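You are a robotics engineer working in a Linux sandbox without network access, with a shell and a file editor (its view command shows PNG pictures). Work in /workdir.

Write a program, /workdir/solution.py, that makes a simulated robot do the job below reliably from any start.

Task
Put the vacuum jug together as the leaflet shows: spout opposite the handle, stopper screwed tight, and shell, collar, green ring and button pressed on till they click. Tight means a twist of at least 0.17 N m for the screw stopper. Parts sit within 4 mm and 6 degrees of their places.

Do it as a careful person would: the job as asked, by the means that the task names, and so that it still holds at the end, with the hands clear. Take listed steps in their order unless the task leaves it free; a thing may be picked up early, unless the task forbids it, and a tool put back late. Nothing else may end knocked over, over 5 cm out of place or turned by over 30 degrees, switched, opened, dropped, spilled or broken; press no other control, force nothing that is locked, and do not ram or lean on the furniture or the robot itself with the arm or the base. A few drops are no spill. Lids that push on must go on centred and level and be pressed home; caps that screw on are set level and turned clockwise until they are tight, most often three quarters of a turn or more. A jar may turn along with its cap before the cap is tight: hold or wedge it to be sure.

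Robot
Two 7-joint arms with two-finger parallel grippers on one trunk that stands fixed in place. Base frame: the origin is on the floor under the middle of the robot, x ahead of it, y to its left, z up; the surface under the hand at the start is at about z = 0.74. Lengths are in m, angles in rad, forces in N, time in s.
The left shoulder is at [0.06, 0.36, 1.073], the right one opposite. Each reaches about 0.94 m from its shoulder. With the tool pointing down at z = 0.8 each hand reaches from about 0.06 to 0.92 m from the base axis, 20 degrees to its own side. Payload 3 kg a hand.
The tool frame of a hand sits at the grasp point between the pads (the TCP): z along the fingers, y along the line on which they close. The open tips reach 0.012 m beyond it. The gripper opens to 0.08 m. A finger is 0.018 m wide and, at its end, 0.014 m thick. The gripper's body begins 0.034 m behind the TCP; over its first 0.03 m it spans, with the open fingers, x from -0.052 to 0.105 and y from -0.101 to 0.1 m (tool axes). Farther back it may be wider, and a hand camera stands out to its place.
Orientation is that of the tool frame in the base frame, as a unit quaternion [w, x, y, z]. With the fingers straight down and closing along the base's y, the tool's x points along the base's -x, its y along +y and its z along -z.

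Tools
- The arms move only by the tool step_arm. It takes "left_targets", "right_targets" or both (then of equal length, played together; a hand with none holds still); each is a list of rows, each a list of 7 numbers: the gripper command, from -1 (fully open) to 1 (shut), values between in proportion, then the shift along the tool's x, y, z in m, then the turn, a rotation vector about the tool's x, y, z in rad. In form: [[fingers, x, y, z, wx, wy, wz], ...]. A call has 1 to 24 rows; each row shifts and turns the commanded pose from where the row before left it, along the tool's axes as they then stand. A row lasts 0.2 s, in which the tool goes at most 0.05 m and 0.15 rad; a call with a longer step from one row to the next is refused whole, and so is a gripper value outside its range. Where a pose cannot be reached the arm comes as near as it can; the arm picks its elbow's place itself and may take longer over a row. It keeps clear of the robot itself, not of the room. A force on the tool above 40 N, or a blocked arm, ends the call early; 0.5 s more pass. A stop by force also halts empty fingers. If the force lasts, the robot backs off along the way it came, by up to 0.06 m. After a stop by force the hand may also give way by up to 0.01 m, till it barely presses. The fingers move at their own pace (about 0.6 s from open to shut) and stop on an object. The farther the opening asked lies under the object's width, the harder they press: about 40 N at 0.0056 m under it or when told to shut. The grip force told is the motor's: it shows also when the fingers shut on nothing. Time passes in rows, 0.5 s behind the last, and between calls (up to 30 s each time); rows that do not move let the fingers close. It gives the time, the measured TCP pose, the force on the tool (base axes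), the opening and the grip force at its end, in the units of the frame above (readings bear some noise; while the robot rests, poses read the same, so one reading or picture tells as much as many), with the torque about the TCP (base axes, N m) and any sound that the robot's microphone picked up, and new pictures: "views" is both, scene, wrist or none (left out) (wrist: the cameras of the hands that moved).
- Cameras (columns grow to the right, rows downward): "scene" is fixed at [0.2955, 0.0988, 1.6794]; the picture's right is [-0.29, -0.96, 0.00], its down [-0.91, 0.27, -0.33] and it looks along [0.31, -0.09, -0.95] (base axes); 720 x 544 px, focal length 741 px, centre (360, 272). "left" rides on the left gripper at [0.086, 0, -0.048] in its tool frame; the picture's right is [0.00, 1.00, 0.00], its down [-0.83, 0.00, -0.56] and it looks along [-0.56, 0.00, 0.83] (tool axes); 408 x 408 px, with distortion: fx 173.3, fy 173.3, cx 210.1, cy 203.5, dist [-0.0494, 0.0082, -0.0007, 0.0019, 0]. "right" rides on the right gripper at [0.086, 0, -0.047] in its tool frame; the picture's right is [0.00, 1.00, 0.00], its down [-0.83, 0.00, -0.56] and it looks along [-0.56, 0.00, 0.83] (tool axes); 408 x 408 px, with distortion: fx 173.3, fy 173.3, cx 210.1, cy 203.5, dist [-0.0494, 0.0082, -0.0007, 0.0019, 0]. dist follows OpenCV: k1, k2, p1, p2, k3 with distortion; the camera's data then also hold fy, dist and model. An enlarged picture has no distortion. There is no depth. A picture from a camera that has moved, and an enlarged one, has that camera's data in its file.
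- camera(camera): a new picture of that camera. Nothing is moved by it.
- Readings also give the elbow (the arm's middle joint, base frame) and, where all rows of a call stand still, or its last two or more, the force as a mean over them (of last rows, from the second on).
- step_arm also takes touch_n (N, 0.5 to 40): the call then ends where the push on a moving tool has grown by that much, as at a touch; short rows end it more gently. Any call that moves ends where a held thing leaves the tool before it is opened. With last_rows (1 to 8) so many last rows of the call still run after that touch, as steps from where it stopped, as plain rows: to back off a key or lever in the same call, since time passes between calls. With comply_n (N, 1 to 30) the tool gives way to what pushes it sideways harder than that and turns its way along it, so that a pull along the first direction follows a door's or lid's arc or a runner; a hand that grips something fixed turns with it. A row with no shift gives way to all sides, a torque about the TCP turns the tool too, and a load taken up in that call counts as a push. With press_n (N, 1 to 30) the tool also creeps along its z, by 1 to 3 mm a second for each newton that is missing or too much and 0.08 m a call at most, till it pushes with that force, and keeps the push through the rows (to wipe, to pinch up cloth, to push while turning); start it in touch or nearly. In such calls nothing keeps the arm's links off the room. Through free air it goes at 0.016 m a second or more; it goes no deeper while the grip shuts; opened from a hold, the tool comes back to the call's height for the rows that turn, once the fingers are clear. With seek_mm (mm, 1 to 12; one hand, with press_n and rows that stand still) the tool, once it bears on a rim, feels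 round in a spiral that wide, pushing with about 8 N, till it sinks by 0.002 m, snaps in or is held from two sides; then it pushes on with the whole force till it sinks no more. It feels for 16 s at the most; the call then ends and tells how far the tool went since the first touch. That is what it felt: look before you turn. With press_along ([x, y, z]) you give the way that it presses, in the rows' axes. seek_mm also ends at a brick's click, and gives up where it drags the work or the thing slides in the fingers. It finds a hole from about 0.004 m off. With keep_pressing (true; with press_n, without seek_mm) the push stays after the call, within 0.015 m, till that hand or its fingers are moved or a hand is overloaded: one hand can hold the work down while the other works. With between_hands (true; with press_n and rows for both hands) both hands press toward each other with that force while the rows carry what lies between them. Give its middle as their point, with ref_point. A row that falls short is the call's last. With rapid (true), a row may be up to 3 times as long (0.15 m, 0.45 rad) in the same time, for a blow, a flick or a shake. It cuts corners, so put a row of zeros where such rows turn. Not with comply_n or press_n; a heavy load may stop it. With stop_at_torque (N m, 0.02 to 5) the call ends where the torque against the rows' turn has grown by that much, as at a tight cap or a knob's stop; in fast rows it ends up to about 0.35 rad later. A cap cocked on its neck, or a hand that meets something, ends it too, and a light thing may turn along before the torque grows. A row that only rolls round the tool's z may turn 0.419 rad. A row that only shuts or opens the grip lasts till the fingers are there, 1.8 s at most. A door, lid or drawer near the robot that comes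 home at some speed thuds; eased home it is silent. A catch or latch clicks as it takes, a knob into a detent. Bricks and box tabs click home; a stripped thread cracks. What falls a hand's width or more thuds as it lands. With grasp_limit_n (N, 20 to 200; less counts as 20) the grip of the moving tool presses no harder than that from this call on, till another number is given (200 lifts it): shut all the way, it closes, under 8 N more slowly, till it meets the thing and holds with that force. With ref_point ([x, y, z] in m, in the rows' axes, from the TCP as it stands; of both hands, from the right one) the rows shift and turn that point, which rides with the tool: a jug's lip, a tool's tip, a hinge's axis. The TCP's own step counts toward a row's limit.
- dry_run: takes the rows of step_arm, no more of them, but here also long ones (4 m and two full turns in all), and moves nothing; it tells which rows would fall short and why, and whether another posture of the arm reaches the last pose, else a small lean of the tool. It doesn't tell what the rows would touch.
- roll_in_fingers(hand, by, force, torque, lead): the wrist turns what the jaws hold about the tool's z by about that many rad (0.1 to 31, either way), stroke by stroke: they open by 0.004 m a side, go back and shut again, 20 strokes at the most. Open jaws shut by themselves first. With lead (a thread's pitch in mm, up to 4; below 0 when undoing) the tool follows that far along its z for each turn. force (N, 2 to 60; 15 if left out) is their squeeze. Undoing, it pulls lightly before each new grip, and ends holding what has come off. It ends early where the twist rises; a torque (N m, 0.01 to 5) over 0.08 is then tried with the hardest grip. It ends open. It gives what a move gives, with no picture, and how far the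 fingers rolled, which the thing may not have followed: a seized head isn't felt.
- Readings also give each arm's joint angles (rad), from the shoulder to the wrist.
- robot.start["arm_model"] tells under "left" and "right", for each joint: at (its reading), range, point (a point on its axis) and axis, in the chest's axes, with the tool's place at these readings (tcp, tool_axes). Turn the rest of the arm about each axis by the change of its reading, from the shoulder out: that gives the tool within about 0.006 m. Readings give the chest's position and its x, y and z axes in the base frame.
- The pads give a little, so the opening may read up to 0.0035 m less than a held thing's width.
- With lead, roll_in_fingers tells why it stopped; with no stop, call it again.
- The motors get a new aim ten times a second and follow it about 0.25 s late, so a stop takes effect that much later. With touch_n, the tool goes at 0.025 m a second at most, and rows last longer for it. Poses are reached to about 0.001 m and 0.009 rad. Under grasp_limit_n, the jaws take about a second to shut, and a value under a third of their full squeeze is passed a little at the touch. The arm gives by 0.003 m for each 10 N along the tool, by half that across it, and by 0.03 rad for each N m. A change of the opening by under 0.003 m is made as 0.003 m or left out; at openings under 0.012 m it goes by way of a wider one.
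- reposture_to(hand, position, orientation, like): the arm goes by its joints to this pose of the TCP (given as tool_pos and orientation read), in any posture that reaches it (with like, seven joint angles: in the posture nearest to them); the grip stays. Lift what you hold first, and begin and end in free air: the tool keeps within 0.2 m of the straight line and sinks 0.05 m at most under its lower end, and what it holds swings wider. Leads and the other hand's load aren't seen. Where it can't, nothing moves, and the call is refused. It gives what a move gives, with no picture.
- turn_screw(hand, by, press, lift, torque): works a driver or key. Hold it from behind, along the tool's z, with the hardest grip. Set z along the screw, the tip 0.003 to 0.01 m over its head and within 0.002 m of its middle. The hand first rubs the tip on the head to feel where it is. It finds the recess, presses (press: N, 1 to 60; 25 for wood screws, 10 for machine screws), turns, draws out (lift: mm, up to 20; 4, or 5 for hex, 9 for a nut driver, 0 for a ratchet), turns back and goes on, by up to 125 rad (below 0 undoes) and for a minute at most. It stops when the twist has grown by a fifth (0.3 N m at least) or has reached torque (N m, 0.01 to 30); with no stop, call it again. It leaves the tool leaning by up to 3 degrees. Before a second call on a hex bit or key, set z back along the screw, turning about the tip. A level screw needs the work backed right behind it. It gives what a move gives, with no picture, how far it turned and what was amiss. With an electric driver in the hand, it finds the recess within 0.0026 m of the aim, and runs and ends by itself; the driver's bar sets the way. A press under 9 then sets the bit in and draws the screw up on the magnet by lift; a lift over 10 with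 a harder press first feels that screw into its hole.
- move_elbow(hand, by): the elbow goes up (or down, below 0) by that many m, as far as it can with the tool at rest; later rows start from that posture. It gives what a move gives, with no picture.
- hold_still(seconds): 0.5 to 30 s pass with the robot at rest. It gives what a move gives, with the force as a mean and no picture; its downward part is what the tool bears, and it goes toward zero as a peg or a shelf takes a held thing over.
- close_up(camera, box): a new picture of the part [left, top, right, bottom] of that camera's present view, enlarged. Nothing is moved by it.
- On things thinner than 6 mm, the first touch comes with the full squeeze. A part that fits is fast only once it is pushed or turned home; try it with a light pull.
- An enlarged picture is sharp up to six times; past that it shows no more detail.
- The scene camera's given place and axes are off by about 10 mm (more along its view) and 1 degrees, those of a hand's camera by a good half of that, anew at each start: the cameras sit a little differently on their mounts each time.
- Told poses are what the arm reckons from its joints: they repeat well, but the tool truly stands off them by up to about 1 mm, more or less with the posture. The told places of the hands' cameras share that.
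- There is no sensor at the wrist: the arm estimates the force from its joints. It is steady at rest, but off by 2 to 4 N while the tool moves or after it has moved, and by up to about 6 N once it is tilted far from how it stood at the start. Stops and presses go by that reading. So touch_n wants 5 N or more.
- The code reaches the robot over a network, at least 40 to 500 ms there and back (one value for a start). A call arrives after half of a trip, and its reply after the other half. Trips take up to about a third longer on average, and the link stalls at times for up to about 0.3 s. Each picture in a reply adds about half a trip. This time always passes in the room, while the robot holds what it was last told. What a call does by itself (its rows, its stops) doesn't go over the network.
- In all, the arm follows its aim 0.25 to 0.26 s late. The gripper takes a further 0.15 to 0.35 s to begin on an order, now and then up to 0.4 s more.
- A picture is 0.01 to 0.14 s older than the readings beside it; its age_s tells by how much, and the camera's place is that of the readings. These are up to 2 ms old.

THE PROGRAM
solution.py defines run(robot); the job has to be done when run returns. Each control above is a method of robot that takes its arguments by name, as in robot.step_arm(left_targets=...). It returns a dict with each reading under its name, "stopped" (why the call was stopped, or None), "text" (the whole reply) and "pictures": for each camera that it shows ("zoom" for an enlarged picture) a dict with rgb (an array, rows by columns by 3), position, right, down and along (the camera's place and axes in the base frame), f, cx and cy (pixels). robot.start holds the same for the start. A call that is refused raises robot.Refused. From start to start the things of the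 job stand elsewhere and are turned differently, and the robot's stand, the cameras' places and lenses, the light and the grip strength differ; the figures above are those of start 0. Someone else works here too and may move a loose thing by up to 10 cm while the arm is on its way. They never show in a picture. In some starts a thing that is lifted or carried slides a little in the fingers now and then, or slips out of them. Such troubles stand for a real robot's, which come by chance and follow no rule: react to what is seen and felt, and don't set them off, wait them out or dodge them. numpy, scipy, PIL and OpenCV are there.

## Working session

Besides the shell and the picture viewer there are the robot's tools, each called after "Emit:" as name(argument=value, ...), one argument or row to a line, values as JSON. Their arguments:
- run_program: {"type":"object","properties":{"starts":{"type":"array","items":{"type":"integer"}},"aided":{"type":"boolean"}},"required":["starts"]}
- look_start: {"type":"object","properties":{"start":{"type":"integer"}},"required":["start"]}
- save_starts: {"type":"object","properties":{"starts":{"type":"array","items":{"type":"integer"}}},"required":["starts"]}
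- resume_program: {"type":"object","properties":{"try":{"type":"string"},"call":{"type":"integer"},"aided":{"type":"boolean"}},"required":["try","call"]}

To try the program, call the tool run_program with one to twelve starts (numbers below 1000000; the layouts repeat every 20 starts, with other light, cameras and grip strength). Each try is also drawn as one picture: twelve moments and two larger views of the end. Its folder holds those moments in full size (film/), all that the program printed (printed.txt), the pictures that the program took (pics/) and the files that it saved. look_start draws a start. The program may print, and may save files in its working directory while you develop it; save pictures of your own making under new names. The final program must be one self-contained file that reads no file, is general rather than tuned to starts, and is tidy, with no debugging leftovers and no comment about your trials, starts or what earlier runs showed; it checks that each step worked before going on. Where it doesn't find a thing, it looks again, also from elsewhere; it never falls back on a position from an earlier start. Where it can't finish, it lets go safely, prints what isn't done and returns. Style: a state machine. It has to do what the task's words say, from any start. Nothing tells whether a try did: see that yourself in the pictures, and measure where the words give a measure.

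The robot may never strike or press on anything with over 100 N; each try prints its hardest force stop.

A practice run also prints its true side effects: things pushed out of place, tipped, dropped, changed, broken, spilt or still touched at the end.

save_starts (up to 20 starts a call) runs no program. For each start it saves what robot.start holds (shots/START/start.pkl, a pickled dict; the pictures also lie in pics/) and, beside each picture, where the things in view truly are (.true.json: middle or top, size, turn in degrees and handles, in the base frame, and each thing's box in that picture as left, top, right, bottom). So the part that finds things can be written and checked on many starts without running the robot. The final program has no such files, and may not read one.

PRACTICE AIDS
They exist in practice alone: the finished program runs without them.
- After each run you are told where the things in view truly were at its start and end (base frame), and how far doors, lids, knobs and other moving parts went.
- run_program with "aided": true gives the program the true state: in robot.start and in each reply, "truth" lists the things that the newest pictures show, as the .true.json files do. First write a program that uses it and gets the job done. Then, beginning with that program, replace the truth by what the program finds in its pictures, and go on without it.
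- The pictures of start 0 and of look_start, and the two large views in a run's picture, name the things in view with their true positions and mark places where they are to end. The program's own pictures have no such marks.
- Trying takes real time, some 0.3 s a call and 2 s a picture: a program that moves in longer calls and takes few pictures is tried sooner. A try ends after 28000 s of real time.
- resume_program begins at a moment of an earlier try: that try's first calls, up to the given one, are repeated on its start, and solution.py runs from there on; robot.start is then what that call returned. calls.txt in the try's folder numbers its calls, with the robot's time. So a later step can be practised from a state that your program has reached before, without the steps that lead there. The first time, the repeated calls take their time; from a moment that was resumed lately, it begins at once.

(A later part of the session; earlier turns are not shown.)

Emit:
resume_program(
  try="033_start63",
  call=114,
  aided=true,
)

```text
start 63: the program crashed; ended at 258 s after 4 calls; force stops 0; side effects: none; picture: runs/043_start63/film.png
truly, at the start (base frame, m): jug foot middle [0.455, 0.156, 0.757], turned -115.0 degrees; liner cushion middle [0.491, 0.006, 0.748], turned -145.0 degrees; mirrored flask liner middle [0.592, 0.299, 0.822], turned -88.0 degrees; neck seal middle [0.611, -0.066, 0.747], turned -136.0 degrees; tea leaf basket middle [0.434, -0.219, 0.781], turned 3.0 degrees; steel jug shell middle [0.361, 0.377, 0.781], turned -129.0 degrees; spout collar middle [0.271, -0.076, 0.763], turned -78.0 degrees; screw stopper middle [0.374, 0.005, 0.762], turned 119.0 degrees; marker ring middle [0.378, -0.08, 0.745], turned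 -55.0 degrees; pouring button middle [0.273, 0.114, 0.751], turned 122.0 degrees; oval serving board middle [0.626, -0.41, 0.832], turned -90.0 degrees; oval serving board middle [0.568, -0.41, 0.832], turned -90.0 degrees; oval serving board middle [0.684, -0.41, 0.832], turned -90.0 degrees; oval serving board middle [0.742, -0.41, 0.832], turned -90.0 degrees; board holder middle [0.654, -0.41, 0.777], turned -90.0 degrees; jug leaflet middle [0.813, 0.021, 0.873], turned -89.0 degrees
truly, at the end (base frame, m): jug foot middle [0.455, 0.156, 0.757], turned -115.0 degrees; mirrored flask liner middle [0.455, 0.156, 0.843], turned -108.0 degrees; neck seal middle [0.611, -0.066, 0.747], turned -136.0 degrees; tea leaf basket middle [0.434, -0.219, 0.781], turned 3.0 degrees; steel jug shell middle [0.361, 0.377, 0.781], turned -129.0 degrees; spout collar middle [0.271, -0.076, 0.763], turned -78.0 degrees; screw stopper middle [0.374, 0.005, 0.762], turned 119.0 degrees; marker ring middle [0.378, -0.08, 0.745], turned -55.0 degrees; pouring button middle [0.273, 0.114, 0.751], turned 122.0 degrees; jug leaflet middle [0.813, 0.021, 0.873], turned -89.0 degrees; oval serving board middle [0.568, -0.41, 0.832], turned -90.0 degrees; oval serving board middle [0.626, -0.41, 0.832], turned -90.0 degrees
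[(np.False_, np.float64(-3.8068190333143885)), (np.False_, np.float64(-0.6652263797245961))]
     shell [0.361, 0.377, 0.781] y-129 t90
Traceback (most recent call last):
  File "solution.py", line 1768, in run
    j.travel(tool.raised(.04));print(arm.descend(.05,.003),arm.push)
    ~~~~~~~~^^^^^^^^^^^^^^^^^^
  File "solution.py", line 1211, in travel
    self.arm.move(*route(self.arm, goal, self.world.obstacles()))
                   ~~~~~^^^^^^^^^^^^^^^^^^^^^^^^^^^^^^^^^^^^^^^^
  File "solution.py", line 807, in route
    raise Trouble(f"there is no free way for the {arm.side} arm")
<run_path>.Trouble: there is no free way for the left arm
```

```bash
cd /workdir; ls; wc -l src/*; cat src/a_base.py src/b_shapes.py
```

```text
dev
pics
runs
shots
solution.py
src
src_old
start0
v
  117 src/a_base.py
  165 src/b_shapes.py
  241 src/c_view.py
  183 src/d_arm.py
   99 src/e_room.py
  152 src/f_find.py
  191 src/g_plan.py
  503 src/h_job.py
 1651 total
"""Assembles the vacuum jug.

The parts are found with the hand cameras by matching their known shapes. A state
machine then takes them through the leaflet's steps and checks each one.
Lengths are in m and angles in rad, save for the outlines of the parts (mm).
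"""
import copy
import itertools
from collections import Counter, namedtuple

import cv2
import numpy as np
from scipy.optimize import least_squares
from scipy.spatial import cKDTree
from scipy.spatial.transform import Rotation

MM = 0.001
TABLE_Z = 0.74
UP = np.array([0.0, 0.0, 1.0])


class Trouble(Exception):
    """A step cannot go on as it was planned."""


# ---------------------------------------------------------------- geometry

def turn(vector):
    return Rotation.from_rotvec(vector).as_matrix()


def turn_z(angle):
    return turn(angle * UP)


def turn_of(matrix):
    return Rotation.from_matrix(matrix).as_rotvec()


def unit(vector):
    return vector / np.maximum(np.linalg.norm(vector, axis=-1, keepdims=True), 1e-12)


def wrap(angle):
    return (angle + np.pi) % (2 * np.pi) - np.pi


def bearing(vector):
    return float(np.arctan2(vector[1], vector[0]))


def heading(angle):
    return np.array([np.cos(angle), np.sin(angle), 0.0])


def angles(count):
    return np.arange(count) * 2 * np.pi / count


def turn_between(a, b):
    """The least turn that takes direction a to direction b."""
    normal = np.cross(a, b)
    return turn(unit(normal) * np.arctan2(np.linalg.norm(normal), a @ b))


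def apart(a, b):
    """Distance of two points as seen from above."""
    return float(np.hypot(a[0] - b[0], a[1] - b[1]))


class Pose:
    def __init__(self, p=(0, 0, 0), R=np.eye(3)):
        self.p = np.array(p, float)
        self.R = np.array(R, float)

    def __matmul__(self, other):
        return Pose(self.p + self.R @ other.p, self.R @ other.R)

    def inverse(self):
        return Pose(-self.R.T @ self.p, self.R.T)

    def place(self, points):
        return np.asarray(points) @ self.R.T + self.p

    def local(self, points):
        return (np.asarray(points) - self.p) @ self.R

    def raised(self, by):
        return Pose(self.p + by * UP, self.R)

    def at_height(self, z):
        return self.raised(z - self.p[2])

    def turned(self, by):
        return Pose(self.p, self.R @ turn_z(by))

    @property
    def axis(self):
        return self.R[:, 2]

    @property
    def yaw(self):
        return bearing(self.R[:, 0])

    @property
    def tilt(self):
        return float(np.arccos(np.clip(self.axis[2], -1, 1)))


def upright(p, yaw=0.0):
    return Pose(p, turn_z(yaw))


def tool_down(p, yaw, pitch=0.0):
    """Tool pose with the fingers down and the hand camera facing along yaw."""
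    return Pose(p, turn_z(yaw) @ np.diag([-1.0, 1.0, -1.0]) @ turn([0, pitch, 0]))


# ---------------------------------------------------------------- the parts

def line(a, b, spacing):
    count = int(np.linalg.norm(b - a) / spacing)
    return a + (np.arange(count)[:, None] + 0.5) / max(count, 1) * (b - a)


def straight(a, b, spacing):
    """Points and tangents of a straight edge."""
    points = line(a, b, spacing)
    return points, np.tile(unit(b - a), (len(points), 1))


def circle(r, z, spacing):
    """Points and tangents of a level circle."""
    around = angles(max(8, int(2 * np.pi * r / spacing)))
    c, s = np.cos(around), np.sin(around)
    return np.c_[r * c, r * s, z + 0 * c], np.c_[-s, c, 0 * c]


class Shape:
    """A solid of revolution, perhaps with a handle or a spout.

    outline: the closed section, anticlockwise in (radius, height).
    rims: the circles of the outline that show as edges.
    bends: smooth circles of it, which show only against the background.
    rods: (from, to, radius) of what stands out from the side; a bare edge has radius 0.
    """
    CELL = 0.25 * MM

    def __init__(self, outline, rims, bends=(), rods=()):
        self.outline = np.array(outline) * MM
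        self.rims = np.array(rims) * MM
        self.bends = [outline.index(bend) for bend in bends]
        self.rods = [(np.array(a) * MM, np.array(b) * MM, r * MM) for a, b, r in rods]
        self.radius, self.height = self.outline.max(0)
        self.span = np.hypot(self.radius, self.height / 2)
        self.middle = self.height / 2 * UP
        solid = np.zeros((int(self.height / self.CELL) + 5, int(self.radius / self.CELL) + 4), np.uint8)
        cv2.fillPoly(solid, [np.round(self.outline / self.CELL + [0, 2]).astype(np.int32)], 1)
        self.solid = cv2.erode(solid, np.ones((3, 3), np.uint8)).astype(bool)
        self.hull = np.vstack([circle(r, z, 6 * MM)[0] for r, z in self.outline])
        skin = [point for a, b in zip(self.outline, self.outline[1:]) if b[1] >= a[1] for point in line(a, b, 12 * MM)]
        self.cloud = np.vstack([self.hull, *(circle(r, z, 7 * MM)[0] for r, z in skin),
                                *(line(a, b, 7 * MM) + r * side for a, b, r in self.rods
                                  for side in np.vstack([np.eye(3), -np.eye(3)]))])
        self.zone, self.body = (-1.0, 1.0), True

    def round_part(self, low=-MM, high=None):
        """The same shape, of which only the round body between two heights counts."""
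        part, high = copy.copy(self), high or self.height + MM
        part.zone, part.middle, part.rods = (low, high), (low + high) / 2 * UP, []
        part.hull = self.hull[(self.hull[:, 2] >= low) & (self.hull[:, 2] <= high)]
        return part

    def rods_alone(self, count=None):
        part = copy.copy(self)
        part.body, part.rods = False, self.rods[:count]
        return part

    @property
    def extent(self):
        return self.cloud if self.rods else self.hull

    def hidden(self, points, eye):
        steps = np.r_[0.6, 1.1, np.arange(1.8, 2 * self.span / MM, 1.3)] * MM
        rays = points[:, None] + unit(eye - points)[:, None] * steps[:, None]
        rows = np.clip(rays[..., 2] / self.CELL + 2.5, 0, self.solid.shape[0] - 1).astype(int)
        cols = np.hypot(rays[..., 0], rays[..., 1]) / self.CELL + 0.5
        return self.solid[rows, np.minimum(cols, self.solid.shape[1] - 1).astype(int)].any(1)

    def body_edges(self, eye, spacing):
        lines = [circle(r, z, spacing) for r, z in self.rims]
        for i in self.bends:
            points, tangents = circle(*self.outline[i], spacing)
            out = np.cross(tangents, UP)
            facing = [((dz * out - dr * UP) * (eye - points)).sum(1) > 0
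                      for dr, dz in np.diff(self.outline[i - 1:i + 2], axis=0)]
            lines.append((points[facing[0] != facing[1]], tangents[facing[0] != facing[1]]))
        for (r0, z0), (r1, z1) in zip(self.outline, np.roll(self.outline, -1, 0)):
            if z1 - z0 < 4 * MM or r0 == r1 == 0:
                continue
            cosine = (r0 + (r1 - r0) / (z1 - z0) * (eye[2] - z0)) / max(np.hypot(*eye[:2]), 1e-6)
            if abs(cosine) < 0.98:
                for side in (-1, 1):
                    out = heading(bearing(eye) + side * np.arccos(cosine))
                    lines.append(straight(*[r0 * out + z0 * UP, r1 * out + z1 * UP][::side], spacing))
        return lines

    def edges(self, eye, spacing):
        """Points, tangents and edge numbers of what an eye (own frame) sees of the shape."""
        lines = self.body_edges(eye, spacing) if self.body else []
        for a, b, r in self.rods:
            out = r * unit(np.cross(b - a, eye - a))
            lines.append(straight(a + out, b + out, spacing))
            if r:
                lines.append(straight(b - out, a - out, spacing))
        points, tangents = (np.vstack(part) for part in zip(*lines))
        numbers = np.concatenate([np.full(len(edge[0]), i) for i, edge in enumerate(lines)])
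        seen = (points[:, 2] >= self.zone[0]) & (points[:, 2] <= self.zone[1])
        seen[seen] = ~self.hidden(points[seen], eye)
        return points[seen], tangents[seen], numbers[seen]


HANDLE = [(-53, 0, 128), (-81, 0, 127), (-90, 0, 118), (-93, 0, 85), (-87, 0, 47), (-77, 0, 39), (-53, 0, 36)]
SPOUT = [(27.5, -12.3, 46.4), (49.8, -3.6, 45.4), (49.8, 3.6, 45.4), (27.5, 12.3, 46.4)]

SHAPES = {
    "foot": Shape(
        [(0, 0), (52.5, 0), (52.5, 17), (48, 17), (48, 32.8), (47.1, 34), (45.7, 34), (45.7, 5),
         (25.6, 5), (25.6, 11), (23.3, 11), (22.3, 10), (22.3, 5), (0, 5)],
        [(52.5, 0), (52.5, 17), (47.1, 34), (45.7, 34), (25.6, 11), (23.3, 11), (22.3, 5)]),
    "cushion": Shape(
        [(0, 0), (20.8, 0), (21.6, 1), (21.6, 15), (20.8, 16), (0, 16)],
        [(21.6, 1), (20.8, 16)], [(21.6, 15)]),
    "liner": Shape(
        [(0, 0), (39, 0), (43, 5), (43, 111), (40, 120), (33, 131), (22, 142), (22, 164), (18, 164),
         (18, 140), (40, 112), (40, 6), (0, 6)],
        [(43, 5), (22, 142), (22, 164), (18, 164)], [(43, 111), (40, 120), (33, 131)]),
    "shell": Shape(
        [(52.5, 0), (52.5, 126), (45, 143), (26, 154), (26, 167), (25, 168), (22.8, 168),
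         (22.8, 151), (42, 140), (48.5, 125), (48.5, 0)],
        [(52.5, 0), (48.5, 0), (26, 167), (25, 168), (22.8, 168)],
        [(52.5, 126), (45, 143)], [(a, b, 7.5) for a, b in zip(HANDLE, HANDLE[1:])]),
    "seal": Shape(
        [(14.5, 0), (17.3, 0), (17.3, 6), (24.6, 6), (24.6, 13), (23.7, 14), (14.5, 14)],
        [(24.6, 6), (24.6, 13), (23.7, 14), (14.5, 14)]),
    "collar": Shape(
        [(26.6, 0), (30, 0), (30, 45.5), (28.7, 47), (21.4, 47), (20.2, 45.9), (20.2, 25), (26.6, 25)],
        [(30, 0), (28.7, 47), (21.4, 47), (20.2, 45.9), (20.2, 25)],
        [(30, 45.5)], [(a, b, 0) for a, b in zip(SPOUT, SPOUT[1:])]),
    "basket": Shape(
        [(0, 0), (12, 0), (14, 2), (14, 50), (19.25, 50), (19.25, 53), (4, 53), (4, 81.5), (2.8, 83), (0, 83)],
        [(14, 2), (19.25, 50), (19.25, 53), (2.8, 83)]),
    "stopper": Shape(
        [(7, 0), (18, 0), (19.2, 1.5), (19.2, 18.5), (25.2, 18.5), (25.2, 35), (24, 36), (16, 36),
         (16, 43), (15.1, 44), (9.55, 44), (9.55, 34), (0, 34), (0, 20), (7, 20)],
        [(19.2, 1.5), (25.2, 18.5), (24, 36), (16, 36), (16, 43), (15.1, 44), (9.55, 44)]),
    "ring": Shape(
        [(16.5, 0), (23.5, 0), (23.5, 9.5), (22.1, 11), (16.5, 11)],
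        [(23.5, 0), (16.5, 0), (23.5, 9.5), (22.1, 11), (16.5, 11)]),
    "button": Shape(
        [(0, 0), (8, 0), (9, 1.2), (9, 9.2), (14, 9.2), (14, 19), (8, 21), (0, 21.6)],
        [(14, 9.2), (14, 19)]),
}

# What is measured of a part from close by: while it is loose, and once it is in the jug.
CLOSE = {name: shape.round_part({"liner": 0.145, "shell": 0.155}.get(name, -MM)) for name, shape in SHAPES.items()}
FITTED = {**CLOSE, **{name: SHAPES[name].round_part(low) for name, low in
                      [("cushion", 0.008), ("seal", 0.005), ("basket", 0.052), ("stopper", 0.03), ("ring", 0.005)]}}
POINTERS = {"shell": SHAPES["shell"].rods_alone(1), "collar": SHAPES["collar"].rods_alone()}
SKIRT = SHAPES["shell"].round_part(high=0.05)



def top(name, pose):
    return pose.place(SHAPES[name].height * UP)


LEAFLET_CORNERS = [(0, -210, 0), (0, 210, 0), (134, 210, 265), (134, -210, 265)]
LEAFLET = Shape([(0, 0), (1, 0), (1, 1), (0, 1)], [],
                rods=[(LEAFLET_CORNERS[i - 1], LEAFLET_CORNERS[i], 0) for i in range(4)])
LEAFLET.hull = np.array(LEAFLET_CORNERS + [(193, -210, 0), (193, 210, 0)]) * MM
LEAFLET.cloud = np.vstack([line(point, point + [0, 0.42, 0], 0.012) for point in line(*LEAFLET.hull[[0, 3]], 0.012)])
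```

```bash
cd /workdir; cat src/c_view.py src/d_arm.py
```

```text
# ---------------------------------------------------------------- pictures

def box_corners(xs, ys, zs):
    return np.array(list(itertools.product(xs, ys, zs)))


class View:
    """A picture of a hand camera. Its pose follows the camera's calibration."""
    BINS = 8

    def __init__(self, picture, camera, opening):
        self.camera = camera
        self.rgb = picture["rgb"]
        axes = np.column_stack([picture["right"], picture["down"], picture["along"]])
        self.told = Pose(picture["position"], Rotation.from_matrix(axes).as_matrix())
        self.f = picture["f"]
        self.centre = np.array([picture["cx"], picture["cy"]])
        self.dist = np.array(picture.get("dist", np.zeros(5)))
        self.tone = cv2.GaussianBlur(np.sqrt(self.rgb.astype(np.float32) + 6), (0, 0), 0.8)
        self.hsv = cv2.cvtColor(self.tone ** 2 / 261, cv2.COLOR_RGB2HSV)
        self.slope = [cv2.Sobel(self.tone, -1, 1, 0) / 8, cv2.Sobel(self.tone, -1, 0, 1) / 8]
        self.faint = 0.06 + 2.0 * float(np.percentile(np.linalg.norm(self.slope[0], axis=2), 40))
        self.maps = {}
        self.clear = np.ones(self.rgb.shape[:2], np.uint8)
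        self.clear[[0, 1, -2, -1], :] = self.clear[:, [0, 1, -2, -1]] = 0
        self.hide_gripper(opening)

    @property
    def pose(self):
        return self.told @ self.camera.fix

    @property
    def tool(self):
        return self.told @ self.camera.mount.inverse()

    def project(self, points, pose=None):
        v = (pose or self.pose).local(points)
        xy = v[..., :2] / np.maximum(v[..., 2:], 1e-3)
        if self.dist.any():
            k1, k2, p1, p2, _ = self.dist
            x, y = xy[..., 0], xy[..., 1]
            r2 = np.minimum(x * x + y * y, 4.0)
            gain = 1 + r2 * (k1 + k2 * r2) + 2 * (p1 * y + p2 * x)
            xy = np.stack([x * gain + p2 * r2, y * gain + p1 * r2], -1)
        return xy * self.f + self.centre

    def on_plane(self, pixels, z):
        """Where the rays through these pixels meet the level plane at height z."""
        xy = (np.asarray(pixels, float).reshape(-1, 1, 2) - self.centre) / self.f
        xy = cv2.undistortPoints(xy, np.eye(3), self.dist)[:, 0]
        pose = self.pose
        rays = np.c_[xy, np.ones(len(xy))] @ pose.R.T
        return pose.p + rays * ((z - pose.p[2]) / np.minimum(rays[:, 2:], -1e-3))

    def pixel_size(self, point):
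        return max(self.pose.local(point)[2], 0.01) / self.f

    def index(self, pixels):
        """Row and column of each pixel; what lies outside falls on the masked border."""
        rows, cols = self.clear.shape
        return (np.clip(pixels[..., 1] + 0.5, 0, rows - 1).astype(np.int32),
                np.clip(pixels[..., 0] + 0.5, 0, cols - 1).astype(np.int32))

    def hide(self, points):
        """Leaves out of all matching what the convex body with these points covers."""
        pixels = np.clip(self.project(points), -4000, 4000).astype(np.int32)
        hull = cv2.convexHull(pixels)
        cv2.fillConvexPoly(self.clear, hull, 0)
        cv2.polylines(self.clear, [hull], True, 0, 5)

    def hide_gripper(self, opening):
        tool, half = self.tool, opening / 2
        for side in (-1, 1):
            tip = box_corners([-0.0095, 0.0095], [half, half + 0.016], [-0.008, 0.0125])
            root = box_corners([-0.011, 0.011], [half + 0.008, half + 0.028], [-0.036])
            self.hide(tool.place(tip * [1, side, 1]))
            self.hide(tool.place(np.vstack([tip[::2], root]) * [1, side, 1]))
        self.hide(tool.place(box_corners([-0.02, 0.022], [-0.1, 0.1], [-0.033, -0.06])))

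    def colours(self, points):
        """Hue (degrees), saturation and value at these points, and which of them are in view."""
        at = self.index(self.project(points))
        return self.hsv[at], self.clear[at] > 0

    def edge_map(self, slack):
        """How plainly an edge of each direction passes within slack pixels of each pixel."""
        slack = int(round(slack))
        if slack not in self.maps:
            angles = np.arange(self.BINS) * np.pi / self.BINS
            across = [np.linalg.norm(np.cos(a) * self.slope[1] - np.sin(a) * self.slope[0], axis=2) for a in angles]
            disc = cv2.getStructuringElement(cv2.MORPH_ELLIPSE, (2 * (slack // 2) + 1,) * 2)
            layers = []
            for k, strength in enumerate(across):
                excess = np.maximum(strength - across[(k + self.BINS // 2) % self.BINS] - 0.3 * self.faint, 0)
                layer = cv2.dilate(excess / (excess + 1.5 * self.faint), disc)
                layers.append(cv2.GaussianBlur(layer, (0, 0), 0.3 + 0.4 * slack))
            self.maps[slack] = (np.array(layers) * 255).astype(np.uint8)
        return self.maps[slack]

    def edges_of(self, shape, pose, pixels_apart):
        """The shape's edges in the base frame, with their pixels and directions in the picture."""
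        spacing = max(pixels_apart * self.pixel_size(pose.place(shape.middle)), 0.8 * MM)
        points, tangents, numbers = shape.edges(pose.local(self.pose.p), spacing)
        pixels = self.project(pose.place(points))
        along = unit(self.project(pose.place(points + 0.1 * MM * tangents)) - pixels)
        return pose.place(points), pixels, along, numbers

    def agreement(self, shape, pose, shifts, step, pixels_apart):
        """For each shift of the shape: how well its edges show, and how much of it is in view."""
        points, _, along, _ = self.edges_of(shape, pose, pixels_apart)
        bins = np.round(np.arctan2(along[:, 1], along[:, 0]) * self.BINS / np.pi).astype(int) % self.BINS
        rows, cols = self.index(self.project(points + shifts[:, None]))
        clear = self.clear[rows, cols]
        shown = self.edge_map(step / self.pixel_size(pose.place(shape.middle)))[bins, rows, cols]
        count = clear.sum(1)
        return (shown * clear).sum(1) / 255 / np.maximum(count, 1), count / max(len(points), 1)

    def nearest_edges(self, pixels, along, reach):
        """Distance to the likeliest edge across each model point, and how plain that edge is."""
        normals = along[:, ::-1] * [1, -1]
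        offsets = np.arange(-2 * reach - 2, 2 * reach + 2.1, 0.5)
        band = 0
        for slide in (-2, 0, 2):
            at = (pixels + slide * along)[:, None] + offsets[:, None] * normals[:, None]
            band = band + cv2.remap(self.tone, at.astype(np.float32), None, cv2.INTER_CUBIC,
                                    borderMode=cv2.BORDER_REPLICATE) / 3
        slope = np.linalg.norm(np.gradient(band, 0.5, axis=1), axis=2)
        left, mid, right = slope[:, :-2], slope[:, 1:-1], slope[:, 2:]
        plain = mid / (mid + self.faint) * ((mid >= left) & (mid > right) & (mid > 0.5 * self.faint))
        best = (plain ** 2 * np.exp(-0.5 * (offsets[1:-1] / reach) ** 2)).argmax(1)
        at = np.arange(len(best)), best
        bend = np.minimum(left[at] - 2 * mid[at] + right[at], -1e-9)
        return normals, offsets[1:-1][best] + 0.25 * np.clip((left[at] - right[at]) / bend, -2, 2), plain[at]


def grid(step, reach):
    counts = np.round(np.asarray(reach) / step).astype(int)
    return np.stack(np.meshgrid(*(np.arange(-n, n + 1) for n in counts), indexing="ij"), -1).reshape(-1, 3) * step


def agreement(views, shape, pose, shifts, step, pixels_apart):
    """Agreement over several views; a shape that is hardly in view counts for little."""
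    total, weight = 0, 0.1 * len(views)
    for view in views:
        shown, share = view.agreement(shape, pose, shifts, step, pixels_apart)
        total, weight = total + shown * share, weight + share
    return total / weight


def best_match(views, shape, poses, shifts, step, pixels_apart=6):
    scores = [agreement(views, shape, pose, shifts, step, pixels_apart) for pose in poses]
    i, j = np.unravel_index(np.argmax(scores), (len(poses), len(shifts)))
    return Pose(poses[i].p + shifts[j], poses[i].R), scores[i][j]


def home_in(views, shape, pose, reach, axes=np.eye(3)):
    """Shifts the shape, by up to reach along each of the axes, to where its edges show best."""
    finest = 2 * min(view.pixel_size(pose.place(shape.middle)) for view in views)
    step = max(max(reach) / 8, finest)
    while True:
        pose, _ = best_match(views, shape, [pose], grid(step, reach) @ axes.T, step, 14)
        if step < 1.5 * finest:
            return pose
        reach, step = np.minimum(2 * step, reach), step / 2


def fit(views, shape, start, doubt, frame=None):
    """Fits the shape's edges to the views and tells what share of them is really there.

    doubt: how far the pose may be from the start, along and about the axes of the frame.
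    Every edge may lie a little wider or narrower than the model has it.
    """
    frame = frame or Pose(start.p)
    pose, twist = start, np.zeros(6)
    for reach in (3.0, 2.0, 1.5, 1.2):
        slopes, gaps, plain, groups, slop = [], [], [], [], []
        for view in views:
            points, pixels, along, numbers = view.edges_of(shape, pose, 5)
            keep = view.clear[view.index(pixels)] > 0
            if keep.sum() < 10:
                continue
            points, pixels, along = points[keep], pixels[keep], along[keep]
            normals, gap, strength = view.nearest_edges(pixels, along, reach)
            moves = [*frame.R.T, *(np.cross(axis, points - frame.p) for axis in frame.R.T)]
            slopes.append(np.array([((view.project(points + 1e-5 * move) - pixels) * normals).sum(1) / 1e-5
                                    for move in moves]).T)
            gaps.append(gap)
            plain.append(strength)
            _, group = np.unique(numbers[keep], return_inverse=True)
            groups.append(group + len(slop))
            slop += [0.2 + 0.05 * MM / view.pixel_size(pose.place(shape.middle))] * (group.max() + 1)
        if not gaps:
            return start, 0.0
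        gaps, plain = np.concatenate(gaps), np.concatenate(plain)
        design = np.hstack([np.vstack(slopes), np.eye(len(slop))[np.concatenate(groups)]])
        ridge = 1 / np.maximum(np.r_[doubt, slop], 1e-6) ** 2
        left = gaps
        for scale in (reach, reach / 2, 0.6, 0.6):
            weight = plain ** 2 / (1 + (left / scale) ** 2) ** 2 / 0.6 ** 2
            change = np.linalg.solve(design.T @ (design * weight[:, None]) + np.diag(ridge),
                                     design.T @ (weight * gaps) - ridge * np.r_[twist, np.zeros(len(slop))])
            left = gaps - design @ change
        twist += change[:6]
        pose = frame @ Pose(twist[:3], turn(twist[3:])) @ frame.inverse() @ start
    return pose, float(np.mean((plain > 0.45) * np.exp(-(left / 0.9) ** 2)))


def doubt(level, height, tilt=0.0, spin=0.0):
    return np.array([level, level, height, tilt, tilt, spin])


def turned_to_fit(views, shape, pose, reach):
    """An upright shell or collar, turned by up to reach to where its handle or spout shows."""
    rods, step = shape.rods_alone(), max(reach / 30, 0.015)
    poses = [pose.turned(by) for by in np.arange(-reach, reach, step)]
    pose, _ = best_match(views, rods, poses, np.zeros((1, 3)), 0.03 * step, 3)
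    return fit(views, rods, pose, doubt(0, 0, 0, step), pose)


def calibrate(camera, views, foot):
    """Corrects the camera's place on the hand so that all its views show the foot in one place.

    Returns that place and the number of views that agree on it.
    """
    shape = SHAPES["foot"]
    for reach, tilt in ((0.028, 0.015), (0.006, 0.004), (0.001, 0.001)):
        found = [fit([view], shape, home_in([view], shape, foot, [reach] * 3), doubt(reach, reach, tilt))
                 for view in views]
        rays = np.array([view.pose.local(pose.place(shape.middle)) for view, (pose, _) in zip(views, found)])
        weights = np.array([quality for _, quality in found]) ** 2 / (0.1 * MM + reach / 30)

        def misses(x):
            fix, middle = Pose(x[:3], turn(x[3:6])), [x[6], x[7], TABLE_Z + shape.middle[2]]
            miss = np.array([(view.told @ fix).local(middle) for view in views]) - rays
            return miss - 0.9 * (miss * unit(rays)).sum(1, keepdims=True) * unit(rays)

        x = least_squares(lambda x: np.r_[x[:6] / 0.012, (misses(x) * weights[:, None]).ravel()],
                          np.r_[camera.fix.p, turn_of(camera.fix.R), foot.p[:2]], x_scale=MM, loss="soft_l1").x
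        camera.fix, foot = Pose(x[:3], turn(x[3:6])), upright([x[6], x[7], TABLE_Z])
    return foot, sum(quality > 0.45 and np.linalg.norm(miss) < MM for (_, quality), miss in zip(found, misses(x)))

# ---------------------------------------------------------------- the arms

class Camera:
    """A hand camera: where it is told to sit on the tool, and the correction to that."""

    def __init__(self, picture, tool):
        self.fix = Pose()
        self.mount = Pose()
        self.calibrated = False
        self.lens = View(picture, self, 0.0)
        self.mount = tool.inverse() @ self.lens.told

    def frame(self, tool, points):
        """The square of the picture that shows these points, as far as it can."""
        pixels = self.lens.project(points, tool @ self.mount @ self.fix)
        size = min(self.lens.clear.shape)
        low, high = np.clip(pixels.min(0), 0, size), np.clip(pixels.max(0), 0, size)
        side = int(np.clip((high - low).max(), size / 6, size))
        left, top = np.clip((low + high - side) / 2, 0, size - side).astype(int).tolist()
        return [left, top, left + side, top + side]


class Arm:
    """An arm with its gripper and camera.

    part is the name of what it holds, and hold that part's pose in the tool's frame.
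    """
    WIDEST = 0.08
    UPPER_ARM, FOREARM, WRIST_OFFSET, HAND = 0.3266, 0.3928, 0.088, 0.207
    ROLL_RANGE = (-3.648, 2.077)
    GIVE = 0.4 * MM
    MOST_ROWS = 24

    def __init__(self, robot, side):
        self.robot, self.side = robot, side
        self.sign = 1 if side == "left" else -1
        self.shoulder = np.array([0.06, 0.36 * self.sign, 1.073])
        self.fingers = -1.0
        self.part, self.hold = None, Pose()
        self.bias = np.zeros(3)
        self.heard = Counter()
        self.read(robot.start)
        self.camera = Camera(robot.start["pictures"][side], self.pose)

    def read(self, reply):
        w, x, y, z = reply[f"{self.side}_orientation"]
        self.pose = Pose(reply[f"{self.side}_tool_pos"] + self.bias, Rotation.from_quat([x, y, z, w]).as_matrix())
        self.push = reply[f"{self.side}_force"][2]
        self.twist = reply[f"{self.side}_moment"][2]
        self.opening = reply[f"{self.side}_grip_width"]
        self.gripping = self.opening > 3 * MM and reply[f"{self.side}_grip_force"] > 1
        self.roll = reply[f"{self.side}_joint angles"][6]
        self.stopped = reply["stopped"]
        self.heard.update(str(reply.get("heard")).split(", "))
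        self.time = reply["t"]

    @property
    def part_pose(self):
        return self.pose @ self.hold

    @property
    def load(self):
        return self.hold.place(SHAPES[self.part].cloud) if self.part else None

    @property
    def spread(self):
        """The opening that the fingers have or are on their way to."""
        return max(self.opening, (1 - self.fingers) * self.WIDEST / 2)

    @property
    def press_way(self):
        """The way (tool axes) to press straight down; the arm gives outward under the load."""
        return (0.2 * heading(bearing(self.shoulder - self.pose.p)) - UP) @ self.pose.R

    def posture(self, tool):
        """Where elbow and wrist are for a tool pose, and the angle of the last joint."""
        root, elbow = tool.p - self.HAND * tool.axis, self.shoulder + self.UPPER_ARM * UP
        for _ in range(3):
            back = unit(elbow - root - (elbow - root) @ tool.axis * tool.axis)
            wrist = root + self.WRIST_OFFSET * back
            span = np.linalg.norm(wrist - self.shoulder)
            out = (wrist - self.shoulder) / span
            cosine = np.clip((self.UPPER_ARM ** 2 + span ** 2 - self.FOREARM ** 2) / (2 * span * self.UPPER_ARM), -1, 1)
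            elbow = self.shoulder + self.UPPER_ARM * (cosine * out + np.sqrt(1 - cosine ** 2) * unit(UP - out[2] * out))
        middle = np.mean(self.ROLL_RANGE)
        return elbow, wrist, middle + wrap(self.sign * bearing(back @ tool.R) - middle)

    def reaches(self, tool, strictly=True):
        _, wrist, roll = self.posture(tool)
        spare_roll, near, far = (0.15, 0.24, 0.708) if strictly else (0.0, 0.21, 0.714)
        return (near < np.linalg.norm(wrist - self.shoulder) < far
                and self.ROLL_RANGE[0] + spare_roll < roll < self.ROLL_RANGE[1] - spare_roll)

    def roll_left(self, way):
        """How far the last joint can still turn the tool clockwise (1) or anticlockwise (-1)."""
        _, _, roll = self.posture(self.pose)
        return (roll - self.ROLL_RANGE[0] if way * self.sign > 0 else self.ROLL_RANGE[1] - roll) - 0.25

    def sweep(self, start, goal):
        """Poses from start to goal, turning the way round that the last joint allows."""
        swing = bearing(goal.p - self.shoulder) - bearing(start.p - self.shoulder)
        likely = self.sign * (self.posture(goal)[2] - self.posture(start)[2]) + swing
        spin = likely + wrap(bearing(goal.R[:, 1]) - bearing(start.R[:, 1]) - likely)
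        lean = turn_of((turn_z(spin) @ start.R).T @ goal.R)
        count = int(max(np.linalg.norm(goal.p - start.p) / 0.04, np.hypot(spin, np.linalg.norm(lean)) / 0.13)) + 1
        return [Pose(start.p + share * (goal.p - start.p), turn_z(share * spin) @ start.R @ turn(share * lean))
                for share in np.arange(1, count + 1) / count]

    def row(self, shift=(0, 0, 0), spin=(0, 0, 0)):
        return [self.fingers, *map(float, shift), *map(float, spin)]

    def rows(self, way, step):
        rows, last = [], self.pose
        for pose in way:
            shift, spin = pose.p - last.p, turn_of(last.R.T @ pose.R)
            count = int(max(np.linalg.norm(shift) / step, np.linalg.norm(spin) / 0.14)) + 1
            rows += [self.row(shift @ last.R @ turn(spin * i / count) / count, spin / count) for i in range(count)]
            last = pose
        return rows

    def play(self, rows, **options):
        self.read(self.robot.step_arm(**{f"{self.side}_targets": rows}, **options))
        if self.part and not self.gripping:
            part, self.part = self.part, None
            raise Trouble(f"the {part} has left the fingers")

    def move(self, *way, step=0.045):
        """Goes through these poses in free air."""
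        rows = self.rows(way, step) + [self.row()]
        for first in range(0, len(rows), self.MOST_ROWS):
            batch, expected = rows[first:first + self.MOST_ROWS], self.pose
            for row in batch:
                expected = expected @ Pose(row[1:4], turn(row[4:]))
            self.play(batch)
            if self.stopped or np.linalg.norm(self.pose.p - expected.p) > 0.015:
                raise Trouble(f"the {self.side} arm did not get where it was sent")

    def settle(self, goal):
        """Corrects what a contact or the joints' friction has left of an error in the pose."""
        for _ in range(3):
            if np.linalg.norm(self.pose.p - goal.p) > 0.6 * MM:
                self.move(goal)

    def descend(self, depth, step):
        """Feels its way straight down. Tells how far short of the depth a touch has stopped it."""
        goal = self.pose.p[2] - depth
        while self.pose.p[2] > goal + MM:
            before = self.pose.p[2]
            self.play(self.rows([self.pose.at_height(goal)], step)[:self.MOST_ROWS], touch_n=6)
            if before - self.pose.p[2] < 1.5 * MM:
                break
            step = min(step, 1.5 * MM) if self.stopped else step
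        return self.pose.p[2] - goal

    def set_fingers(self, opening):
        self.fingers = float(np.clip(1 - 2 * opening / self.WIDEST, -1, 1))

    def grip(self, opening, **options):
        self.set_fingers(opening)
        self.play([self.row()], **options)

    def view(self, picture):
        """A picture of this arm's camera. It also tells the tool's pose more finely than the readings."""
        view = View(picture, self.camera, self.opening)
        if self.camera.calibrated:
            self.bias = self.bias + view.tool.p - self.pose.p
            self.pose = view.tool
        return view

    def look_around(self):
        return self.view(self.robot.camera(camera=self.side)["pictures"][self.side])

    def look_at(self, shape, pose, margin):
        """An enlarged picture of a shape and the margin round it."""
        points = pose.place(shape.extent)[:, None] + margin * np.vstack([np.eye(3), -np.eye(3)])
        box = self.camera.frame(self.pose, points.reshape(-1, 3))
        return self.view(self.robot.close_up(camera=self.side, box=box)["pictures"]["zoom"])

    def hide_part(self, view):
        if self.part:
            view.hide(self.part_pose.place(SHAPES[self.part].hull))
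        return view
```

```bash
cd /workdir; cat src/e_room.py src/f_find.py
```

```text
# ---------------------------------------------------------------- keeping clear

HAND_BOXES = [([-0.053, -0.102, -0.16], [0.053, 0.102, -0.034]), ([0.0, -0.035, -0.12], [0.106, 0.035, -0.033])]
WRIST_RADIUS = 0.065
PLATE_OFFSET = 0.08
CAMERA_OFFSET = 0.086
AMPLE = 0.03


def distance_to_segment(points, a, b):
    share = np.clip((points - a) @ (b - a) / ((b - a) @ (b - a)), 0, 1)
    return np.linalg.norm(points - a - share[:, None] * (b - a), axis=1).min()


def clearance(arm, tool, opening, obstacles, load=None):
    """The least gap between the arm at this pose and the obstacles (points) or the table.

    load: the points of a held part, in the tool's frame.
    """
    boxes = HAND_BOXES + [([-0.01, -opening / 2 - 0.017, -0.012], [0.01, opening / 2 + 0.017, 0.012]),
                          ([-0.011, -opening / 2 - 0.028, -0.034], [0.011, opening / 2 + 0.028, -0.012])]
    if load is not None:
        boxes.append((load.min(0), load.max(0)))
    low, high = np.array(boxes).transpose(1, 0, 2)
    middles, halves = (low + high) / 2, (high - low) / 2
    gap = (tool.place(middles[:2])[:, 2] - halves[:2] @ np.abs(tool.R[2])).min() - TABLE_Z
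    local = tool.local(obstacles)
    local = local[np.all((local > low.min(0) - AMPLE) & (local < high.max(0) + AMPLE), axis=1)]
    if len(local):
        gap = min(gap, np.linalg.norm(np.maximum(np.abs(local[:, None] - middles) - halves, 0), axis=2).min())
    elbow, wrist, _ = arm.posture(tool)
    root = tool.p - arm.HAND * tool.axis
    plate = wrist + arm.sign * PLATE_OFFSET * unit(np.cross(wrist - arm.shoulder, UP))
    tall = obstacles[obstacles[:, 2] > min(root[2], wrist[2]) - WRIST_RADIUS - AMPLE]
    if len(tall):
        links = [(root, wrist), (wrist, elbow), (plate, (plate + elbow) / 2)]
        gap = min(gap, *(distance_to_segment(tall, a, b) - WRIST_RADIUS for a, b in links))
    return min(float(gap), AMPLE)


def descent_clearance(arm, tool, opening, obstacles, load=None):
    """The least gap on the way down to this pose; below zero if it is out of reach."""
    if not (arm.reaches(tool) and arm.reaches(tool.raised(0.1))):
        return -1.0
    gap = AMPLE
    for lift in (0.0, 0.03, 0.07, 0.12, 0.18):
        if gap > 0:
            gap = min(gap, clearance(arm, tool.raised(lift), opening, obstacles, load))
    return gap


def roomiest(arm, tools, opening, obstacles, load, enough):
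    """The handiest of these tool poses that has enough room, else the one with the most; and its gap.

    Poses come first from which the camera can be brought over the same spot.
    """
    def awkwardness(tool):
        overhead = Pose(tool.p - CAMERA_OFFSET * tool.R[:, 0] + 0.05 * UP, tool.R)
        return abs(arm.posture(tool)[2] + 0.3) + 10 * (not arm.reaches(overhead))

    best, best_gap = None, 0.0
    for tool in sorted(tools, key=awkwardness):
        gap = descent_clearance(arm, tool, opening, obstacles, load)
        if gap > best_gap:
            best, best_gap = tool, gap
        if gap >= enough:
            break
    return best, best_gap


def vantage(arm, point, yaw, obstacles, back, height):
    """A free tool pose that has the camera so far behind a point and at least so high over it, or None."""
    R = tool_down(point, yaw).R
    for lift in np.arange(height, max(height + 0.1, 0.42), 0.02):
        tool = Pose(point - back * heading(yaw) + lift * UP - R @ arm.camera.mount.p, R)
        if descent_clearance(arm, tool, arm.spread, obstacles, arm.load) > 0.015:
            return tool
    return None


def route(arm, goal, obstacles):
    """The lowest way to the goal (up, across and down) that keeps well clear of everything."""
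    best, best_gap, load = None, 0.0, arm.load
    for height in np.arange(min(arm.pose.p[2], goal.p[2]), 1.3, 0.03):
        first, last = (pose.raised(max(height - pose.p[2], 0)) for pose in (arm.pose, goal))
        across = arm.sweep(first, last)
        if not all(arm.reaches(pose, strictly=False) for pose in across):
            continue
        gap = min(clearance(arm, pose, arm.spread, obstacles, load) for pose in [first, *across])
        if load is not None:
            gap = min(gap, *(pose.place(load)[:, 2].min() - TABLE_Z for pose in [first, *across]))
        if gap > best_gap + 0.002:
            best, best_gap = [first, *across, goal], gap
        if best_gap >= 0.018:
            break
    if best is None:
        raise Trouble(f"there is no free way for the {arm.side} arm")
    return best

# ---------------------------------------------------------------- finding things

WORKPLACE = np.array([[0.2, -0.54], [0.86, 0.42]])
HUES = {"cushion": (21, 9), "seal": (211, 16), "ring": (128, 32), "button": (3, 9)}
SEARCH_ORDER = ["seal", "ring", "button", "cushion", "shell", "liner", "collar", "stopper", "basket"]
SHELL_AXIS_Z = TABLE_Z + SHAPES["shell"].radius
HANDLE_DROOP = 0.49


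def lying_shell(middle, yaw, hand):
    """The shell on its side, its neck toward yaw and its handle on the table to the left (1) or right (-1)."""
    axis = heading(yaw)
    handle = hand * np.cos(HANDLE_DROOP) * np.cross(UP, axis) - np.sin(HANDLE_DROOP) * UP
    base = np.r_[middle[:2], SHELL_AXIS_Z] - SHAPES["shell"].middle[2] * axis
    return Pose(base, np.column_stack([-handle, np.cross(handle, axis), axis]))


def cells(area, size):
    """The middles of the squares that cover an area of the table, in rows and columns."""
    x, y = np.meshgrid(*(np.arange(low + size / 2, high + size / 2 - 1e-6, size) for low, high in area.T), indexing="ij")
    return np.stack([x, y, np.full_like(x, TABLE_Z)], -1)


def best_views(views, point, count):
    """The nearest views that show this point."""
    shown = [view for view in views if view.clear[view.index(view.project(point))]]
    return sorted(shown, key=lambda view: np.linalg.norm(view.pose.p - point))[:count]


def scan(views, shape, poses_at, area, size, step):
    """The shape's best match in each square of the area, the likeliest first."""
    found = []
    for middle in cells(area, size).reshape(-1, 3):
        near = best_views(views, middle, 4)
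        if near:
            found.append(best_match(near, shape, poses_at(middle), grid(step, [size / 2, size / 2, 0]), step))
    return [pose for pose, _ in sorted(found, key=lambda match: -match[1])]


def colour_share(views, name, pose):
    """How much of the part's top has the part's colour; for a grey part, how much has no colour."""
    shape = SHAPES[name]
    top = circle(shape.radius - 4 * MM, shape.height - MM, 5 * MM)[0]
    shares = []
    for view in views:
        hsv, seen = view.colours(pose.place(top))
        hue, slack = HUES.get(name, (0, 0))
        right = (np.abs((hsv[:, 0] - hue + 180) % 360 - 180) < slack) & (hsv[:, 1] > 0.2) if slack else hsv[:, 1] < 0.45
        shares += right[seen].tolist()
    return np.mean(shares) if shares else 0.0


def find_leaflet(views):
    area = np.array([[0.5, -0.4], [1.1, 0.4]])
    found = scan(views, LEAFLET, lambda p: [upright(p, yaw) for yaw in np.arange(-0.6, 0.61, 0.06)], area, 0.2, 0.01)
    poses = [pose.turned(by) for pose in found[:3] for by in (-0.03, 0, 0.03)]
    return best_match(views, LEAFLET, poses, grid(0.005, [0.015, 0.015, 0]), 0.006)[0]


def find_part(views, name, taken, area=WORKPLACE, step=4 * MM, base=0.0):
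    """The likeliest pose of a part in the area, or None.

    taken: points that other things take up. base: how high over the table the part stands.
    """
    whole, body = SHAPES[name], SHAPES[name].round_part()
    found = scan(views, body, lambda p: [upright(p + base * UP)], area, 15 * step, step)
    if name == "shell" and not base:
        lying = scan(views, body, lambda p: [lying_shell(p, yaw, 1) for yaw in angles(24)], area, 0.17, 0.012)
        found = found[:6] + lying[:10]
    rated = []
    for pose in found:
        middle, lies = pose.place(body.middle), pose.tilt > 1
        near = best_views(views, middle, 5)
        if len(rated) == 16:
            break
        if not near or np.hypot(*(taken - middle).T[:2]).min() < 0.8 * body.radius or colour_share(near, name, pose) < 0.3:
            continue
        shape = whole if lies else body
        if lies:
            yaws = bearing(pose.axis) + np.arange(-0.15, 0.16, 0.05)
            poses = [lying_shell(middle, yaw, hand) for yaw in yaws for hand in (1, -1)]
            pose, _ = best_match(near, shape, poses, grid(0.003, [0.012, 0.012, 0]), 0.003)
        pose, quality = fit(near, shape, pose, doubt(step, 0, 0, 0.03 * lies), Pose(middle))
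        shown = agreement(near, body, pose, np.zeros((1, 3)), 0.7 * step, 3)[0]
        rated.append(((quality + shown) / 2 * min(1, len(near) / 2), pose))
    score, pose = max(rated, key=lambda match: match[0], default=(0, None))
    if score < 0.3:
        return None
    if whole.rods and pose.tilt < 1:
        pose, _ = turned_to_fit(best_views(views, pose.place(body.middle), 5), whole, pose, np.pi)
    return pose


class TableMap:
    """Where the table is bare, and where things stand on it that are no part of the job."""
    AREA = np.array([[0.1, -0.85], [1.1, 0.6]])
    CELL = 0.005
    SLICE, TALLEST = 0.085, 0.175

    def __init__(self, views, parts, known):
        """The views must hide the known things, whose points are given."""
        self.cells = cells(self.AREA, self.CELL)
        among = np.vstack([line(a.p, b.p, 0.01) for a, b in itertools.combinations(parts, 2)])
        among[:, 2] = TABLE_Z
        plain = [self.like_table(view, among) for view in views]
        beside_known = cKDTree(known[:, :2]).query(self.cells[..., :2], distance_upper_bound=0.015)[0] < 1
        bare, seen = self.votes(views, plain, 0.0)
        table = max(self.patches((bare > seen / 3) | beside_known, 13), key=np.sum)
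        rows, cols = (np.flatnonzero(table.sum(axis) > 40) for axis in (1, 0))
        self.outline = self.cells[rows[[0, -1]], cols[[0, -1]], :2]
        whole = cv2.morphologyEx(table.astype(np.uint8), cv2.MORPH_CLOSE, np.ones((5, 5), np.uint8))
        self.room = np.minimum(cv2.distanceTransform(whole, cv2.DIST_L2, 3) * self.CELL, self.margin(self.cells))
        bare, seen = self.votes(views, plain, self.SLICE)
        self.foreign = np.zeros((0, 3))
        for patch in self.patches((bare == 0) & (seen >= 2) & ~beside_known & (self.margin(self.cells) > 0.12), 4):
            if patch.sum() > 300:
                hull = cv2.convexHull(np.argwhere(patch)[:, ::-1].astype(np.int32))
                grown = cv2.dilate(cv2.fillConvexPoly(patch.astype(np.uint8), hull, 1), np.ones((5, 5), np.uint8))
                points = self.cells[::3, ::3][grown[::3, ::3] > 0]
                self.foreign = np.vstack([self.foreign, *(points + z * UP for z in np.linspace(0.03, self.TALLEST, 6))])

    @staticmethod
    def patches(mask, least_width):
        wide = cv2.morphologyEx(mask.astype(np.uint8), cv2.MORPH_OPEN, np.ones((least_width,) * 2, np.uint8))
        count, labels = cv2.connectedComponents(wide)
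        return [labels == label for label in range(1, count)]

    @staticmethod
    def like_table(view, among):
        at = view.index(view.project(among))
        samples = view.tone[at][view.clear[at] > 0]
        if len(samples) < 50:
            return None
        ratio = np.log(view.tone / np.median(samples, axis=0))
        light = ratio.mean(2)
        tint = np.abs(ratio - light[..., None]).max(2)
        rough = np.linalg.norm(np.concatenate(view.slope, 2), axis=2)
        return (tint < 0.035) & (np.abs(light + 0.05) < 0.3) & (cv2.blur(rough, (3, 3)) < 2.5 * view.faint)

    def votes(self, views, plain, height):
        """For each cell: how many views show the table behind it, and how many show it at all."""
        bare = seen = 0
        for view, mask in zip(views, plain):
            if mask is not None:
                at = view.index(view.project(self.cells + height * UP))
                bare, seen = bare + (mask[at] & view.clear[at]), seen + view.clear[at]
        return bare, seen

    def margin(self, points):
        """How far inside the table's edge the points lie."""
        return np.minimum(points[..., :2] - self.outline[0], self.outline[1] - points[..., :2]).min(-1)
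```

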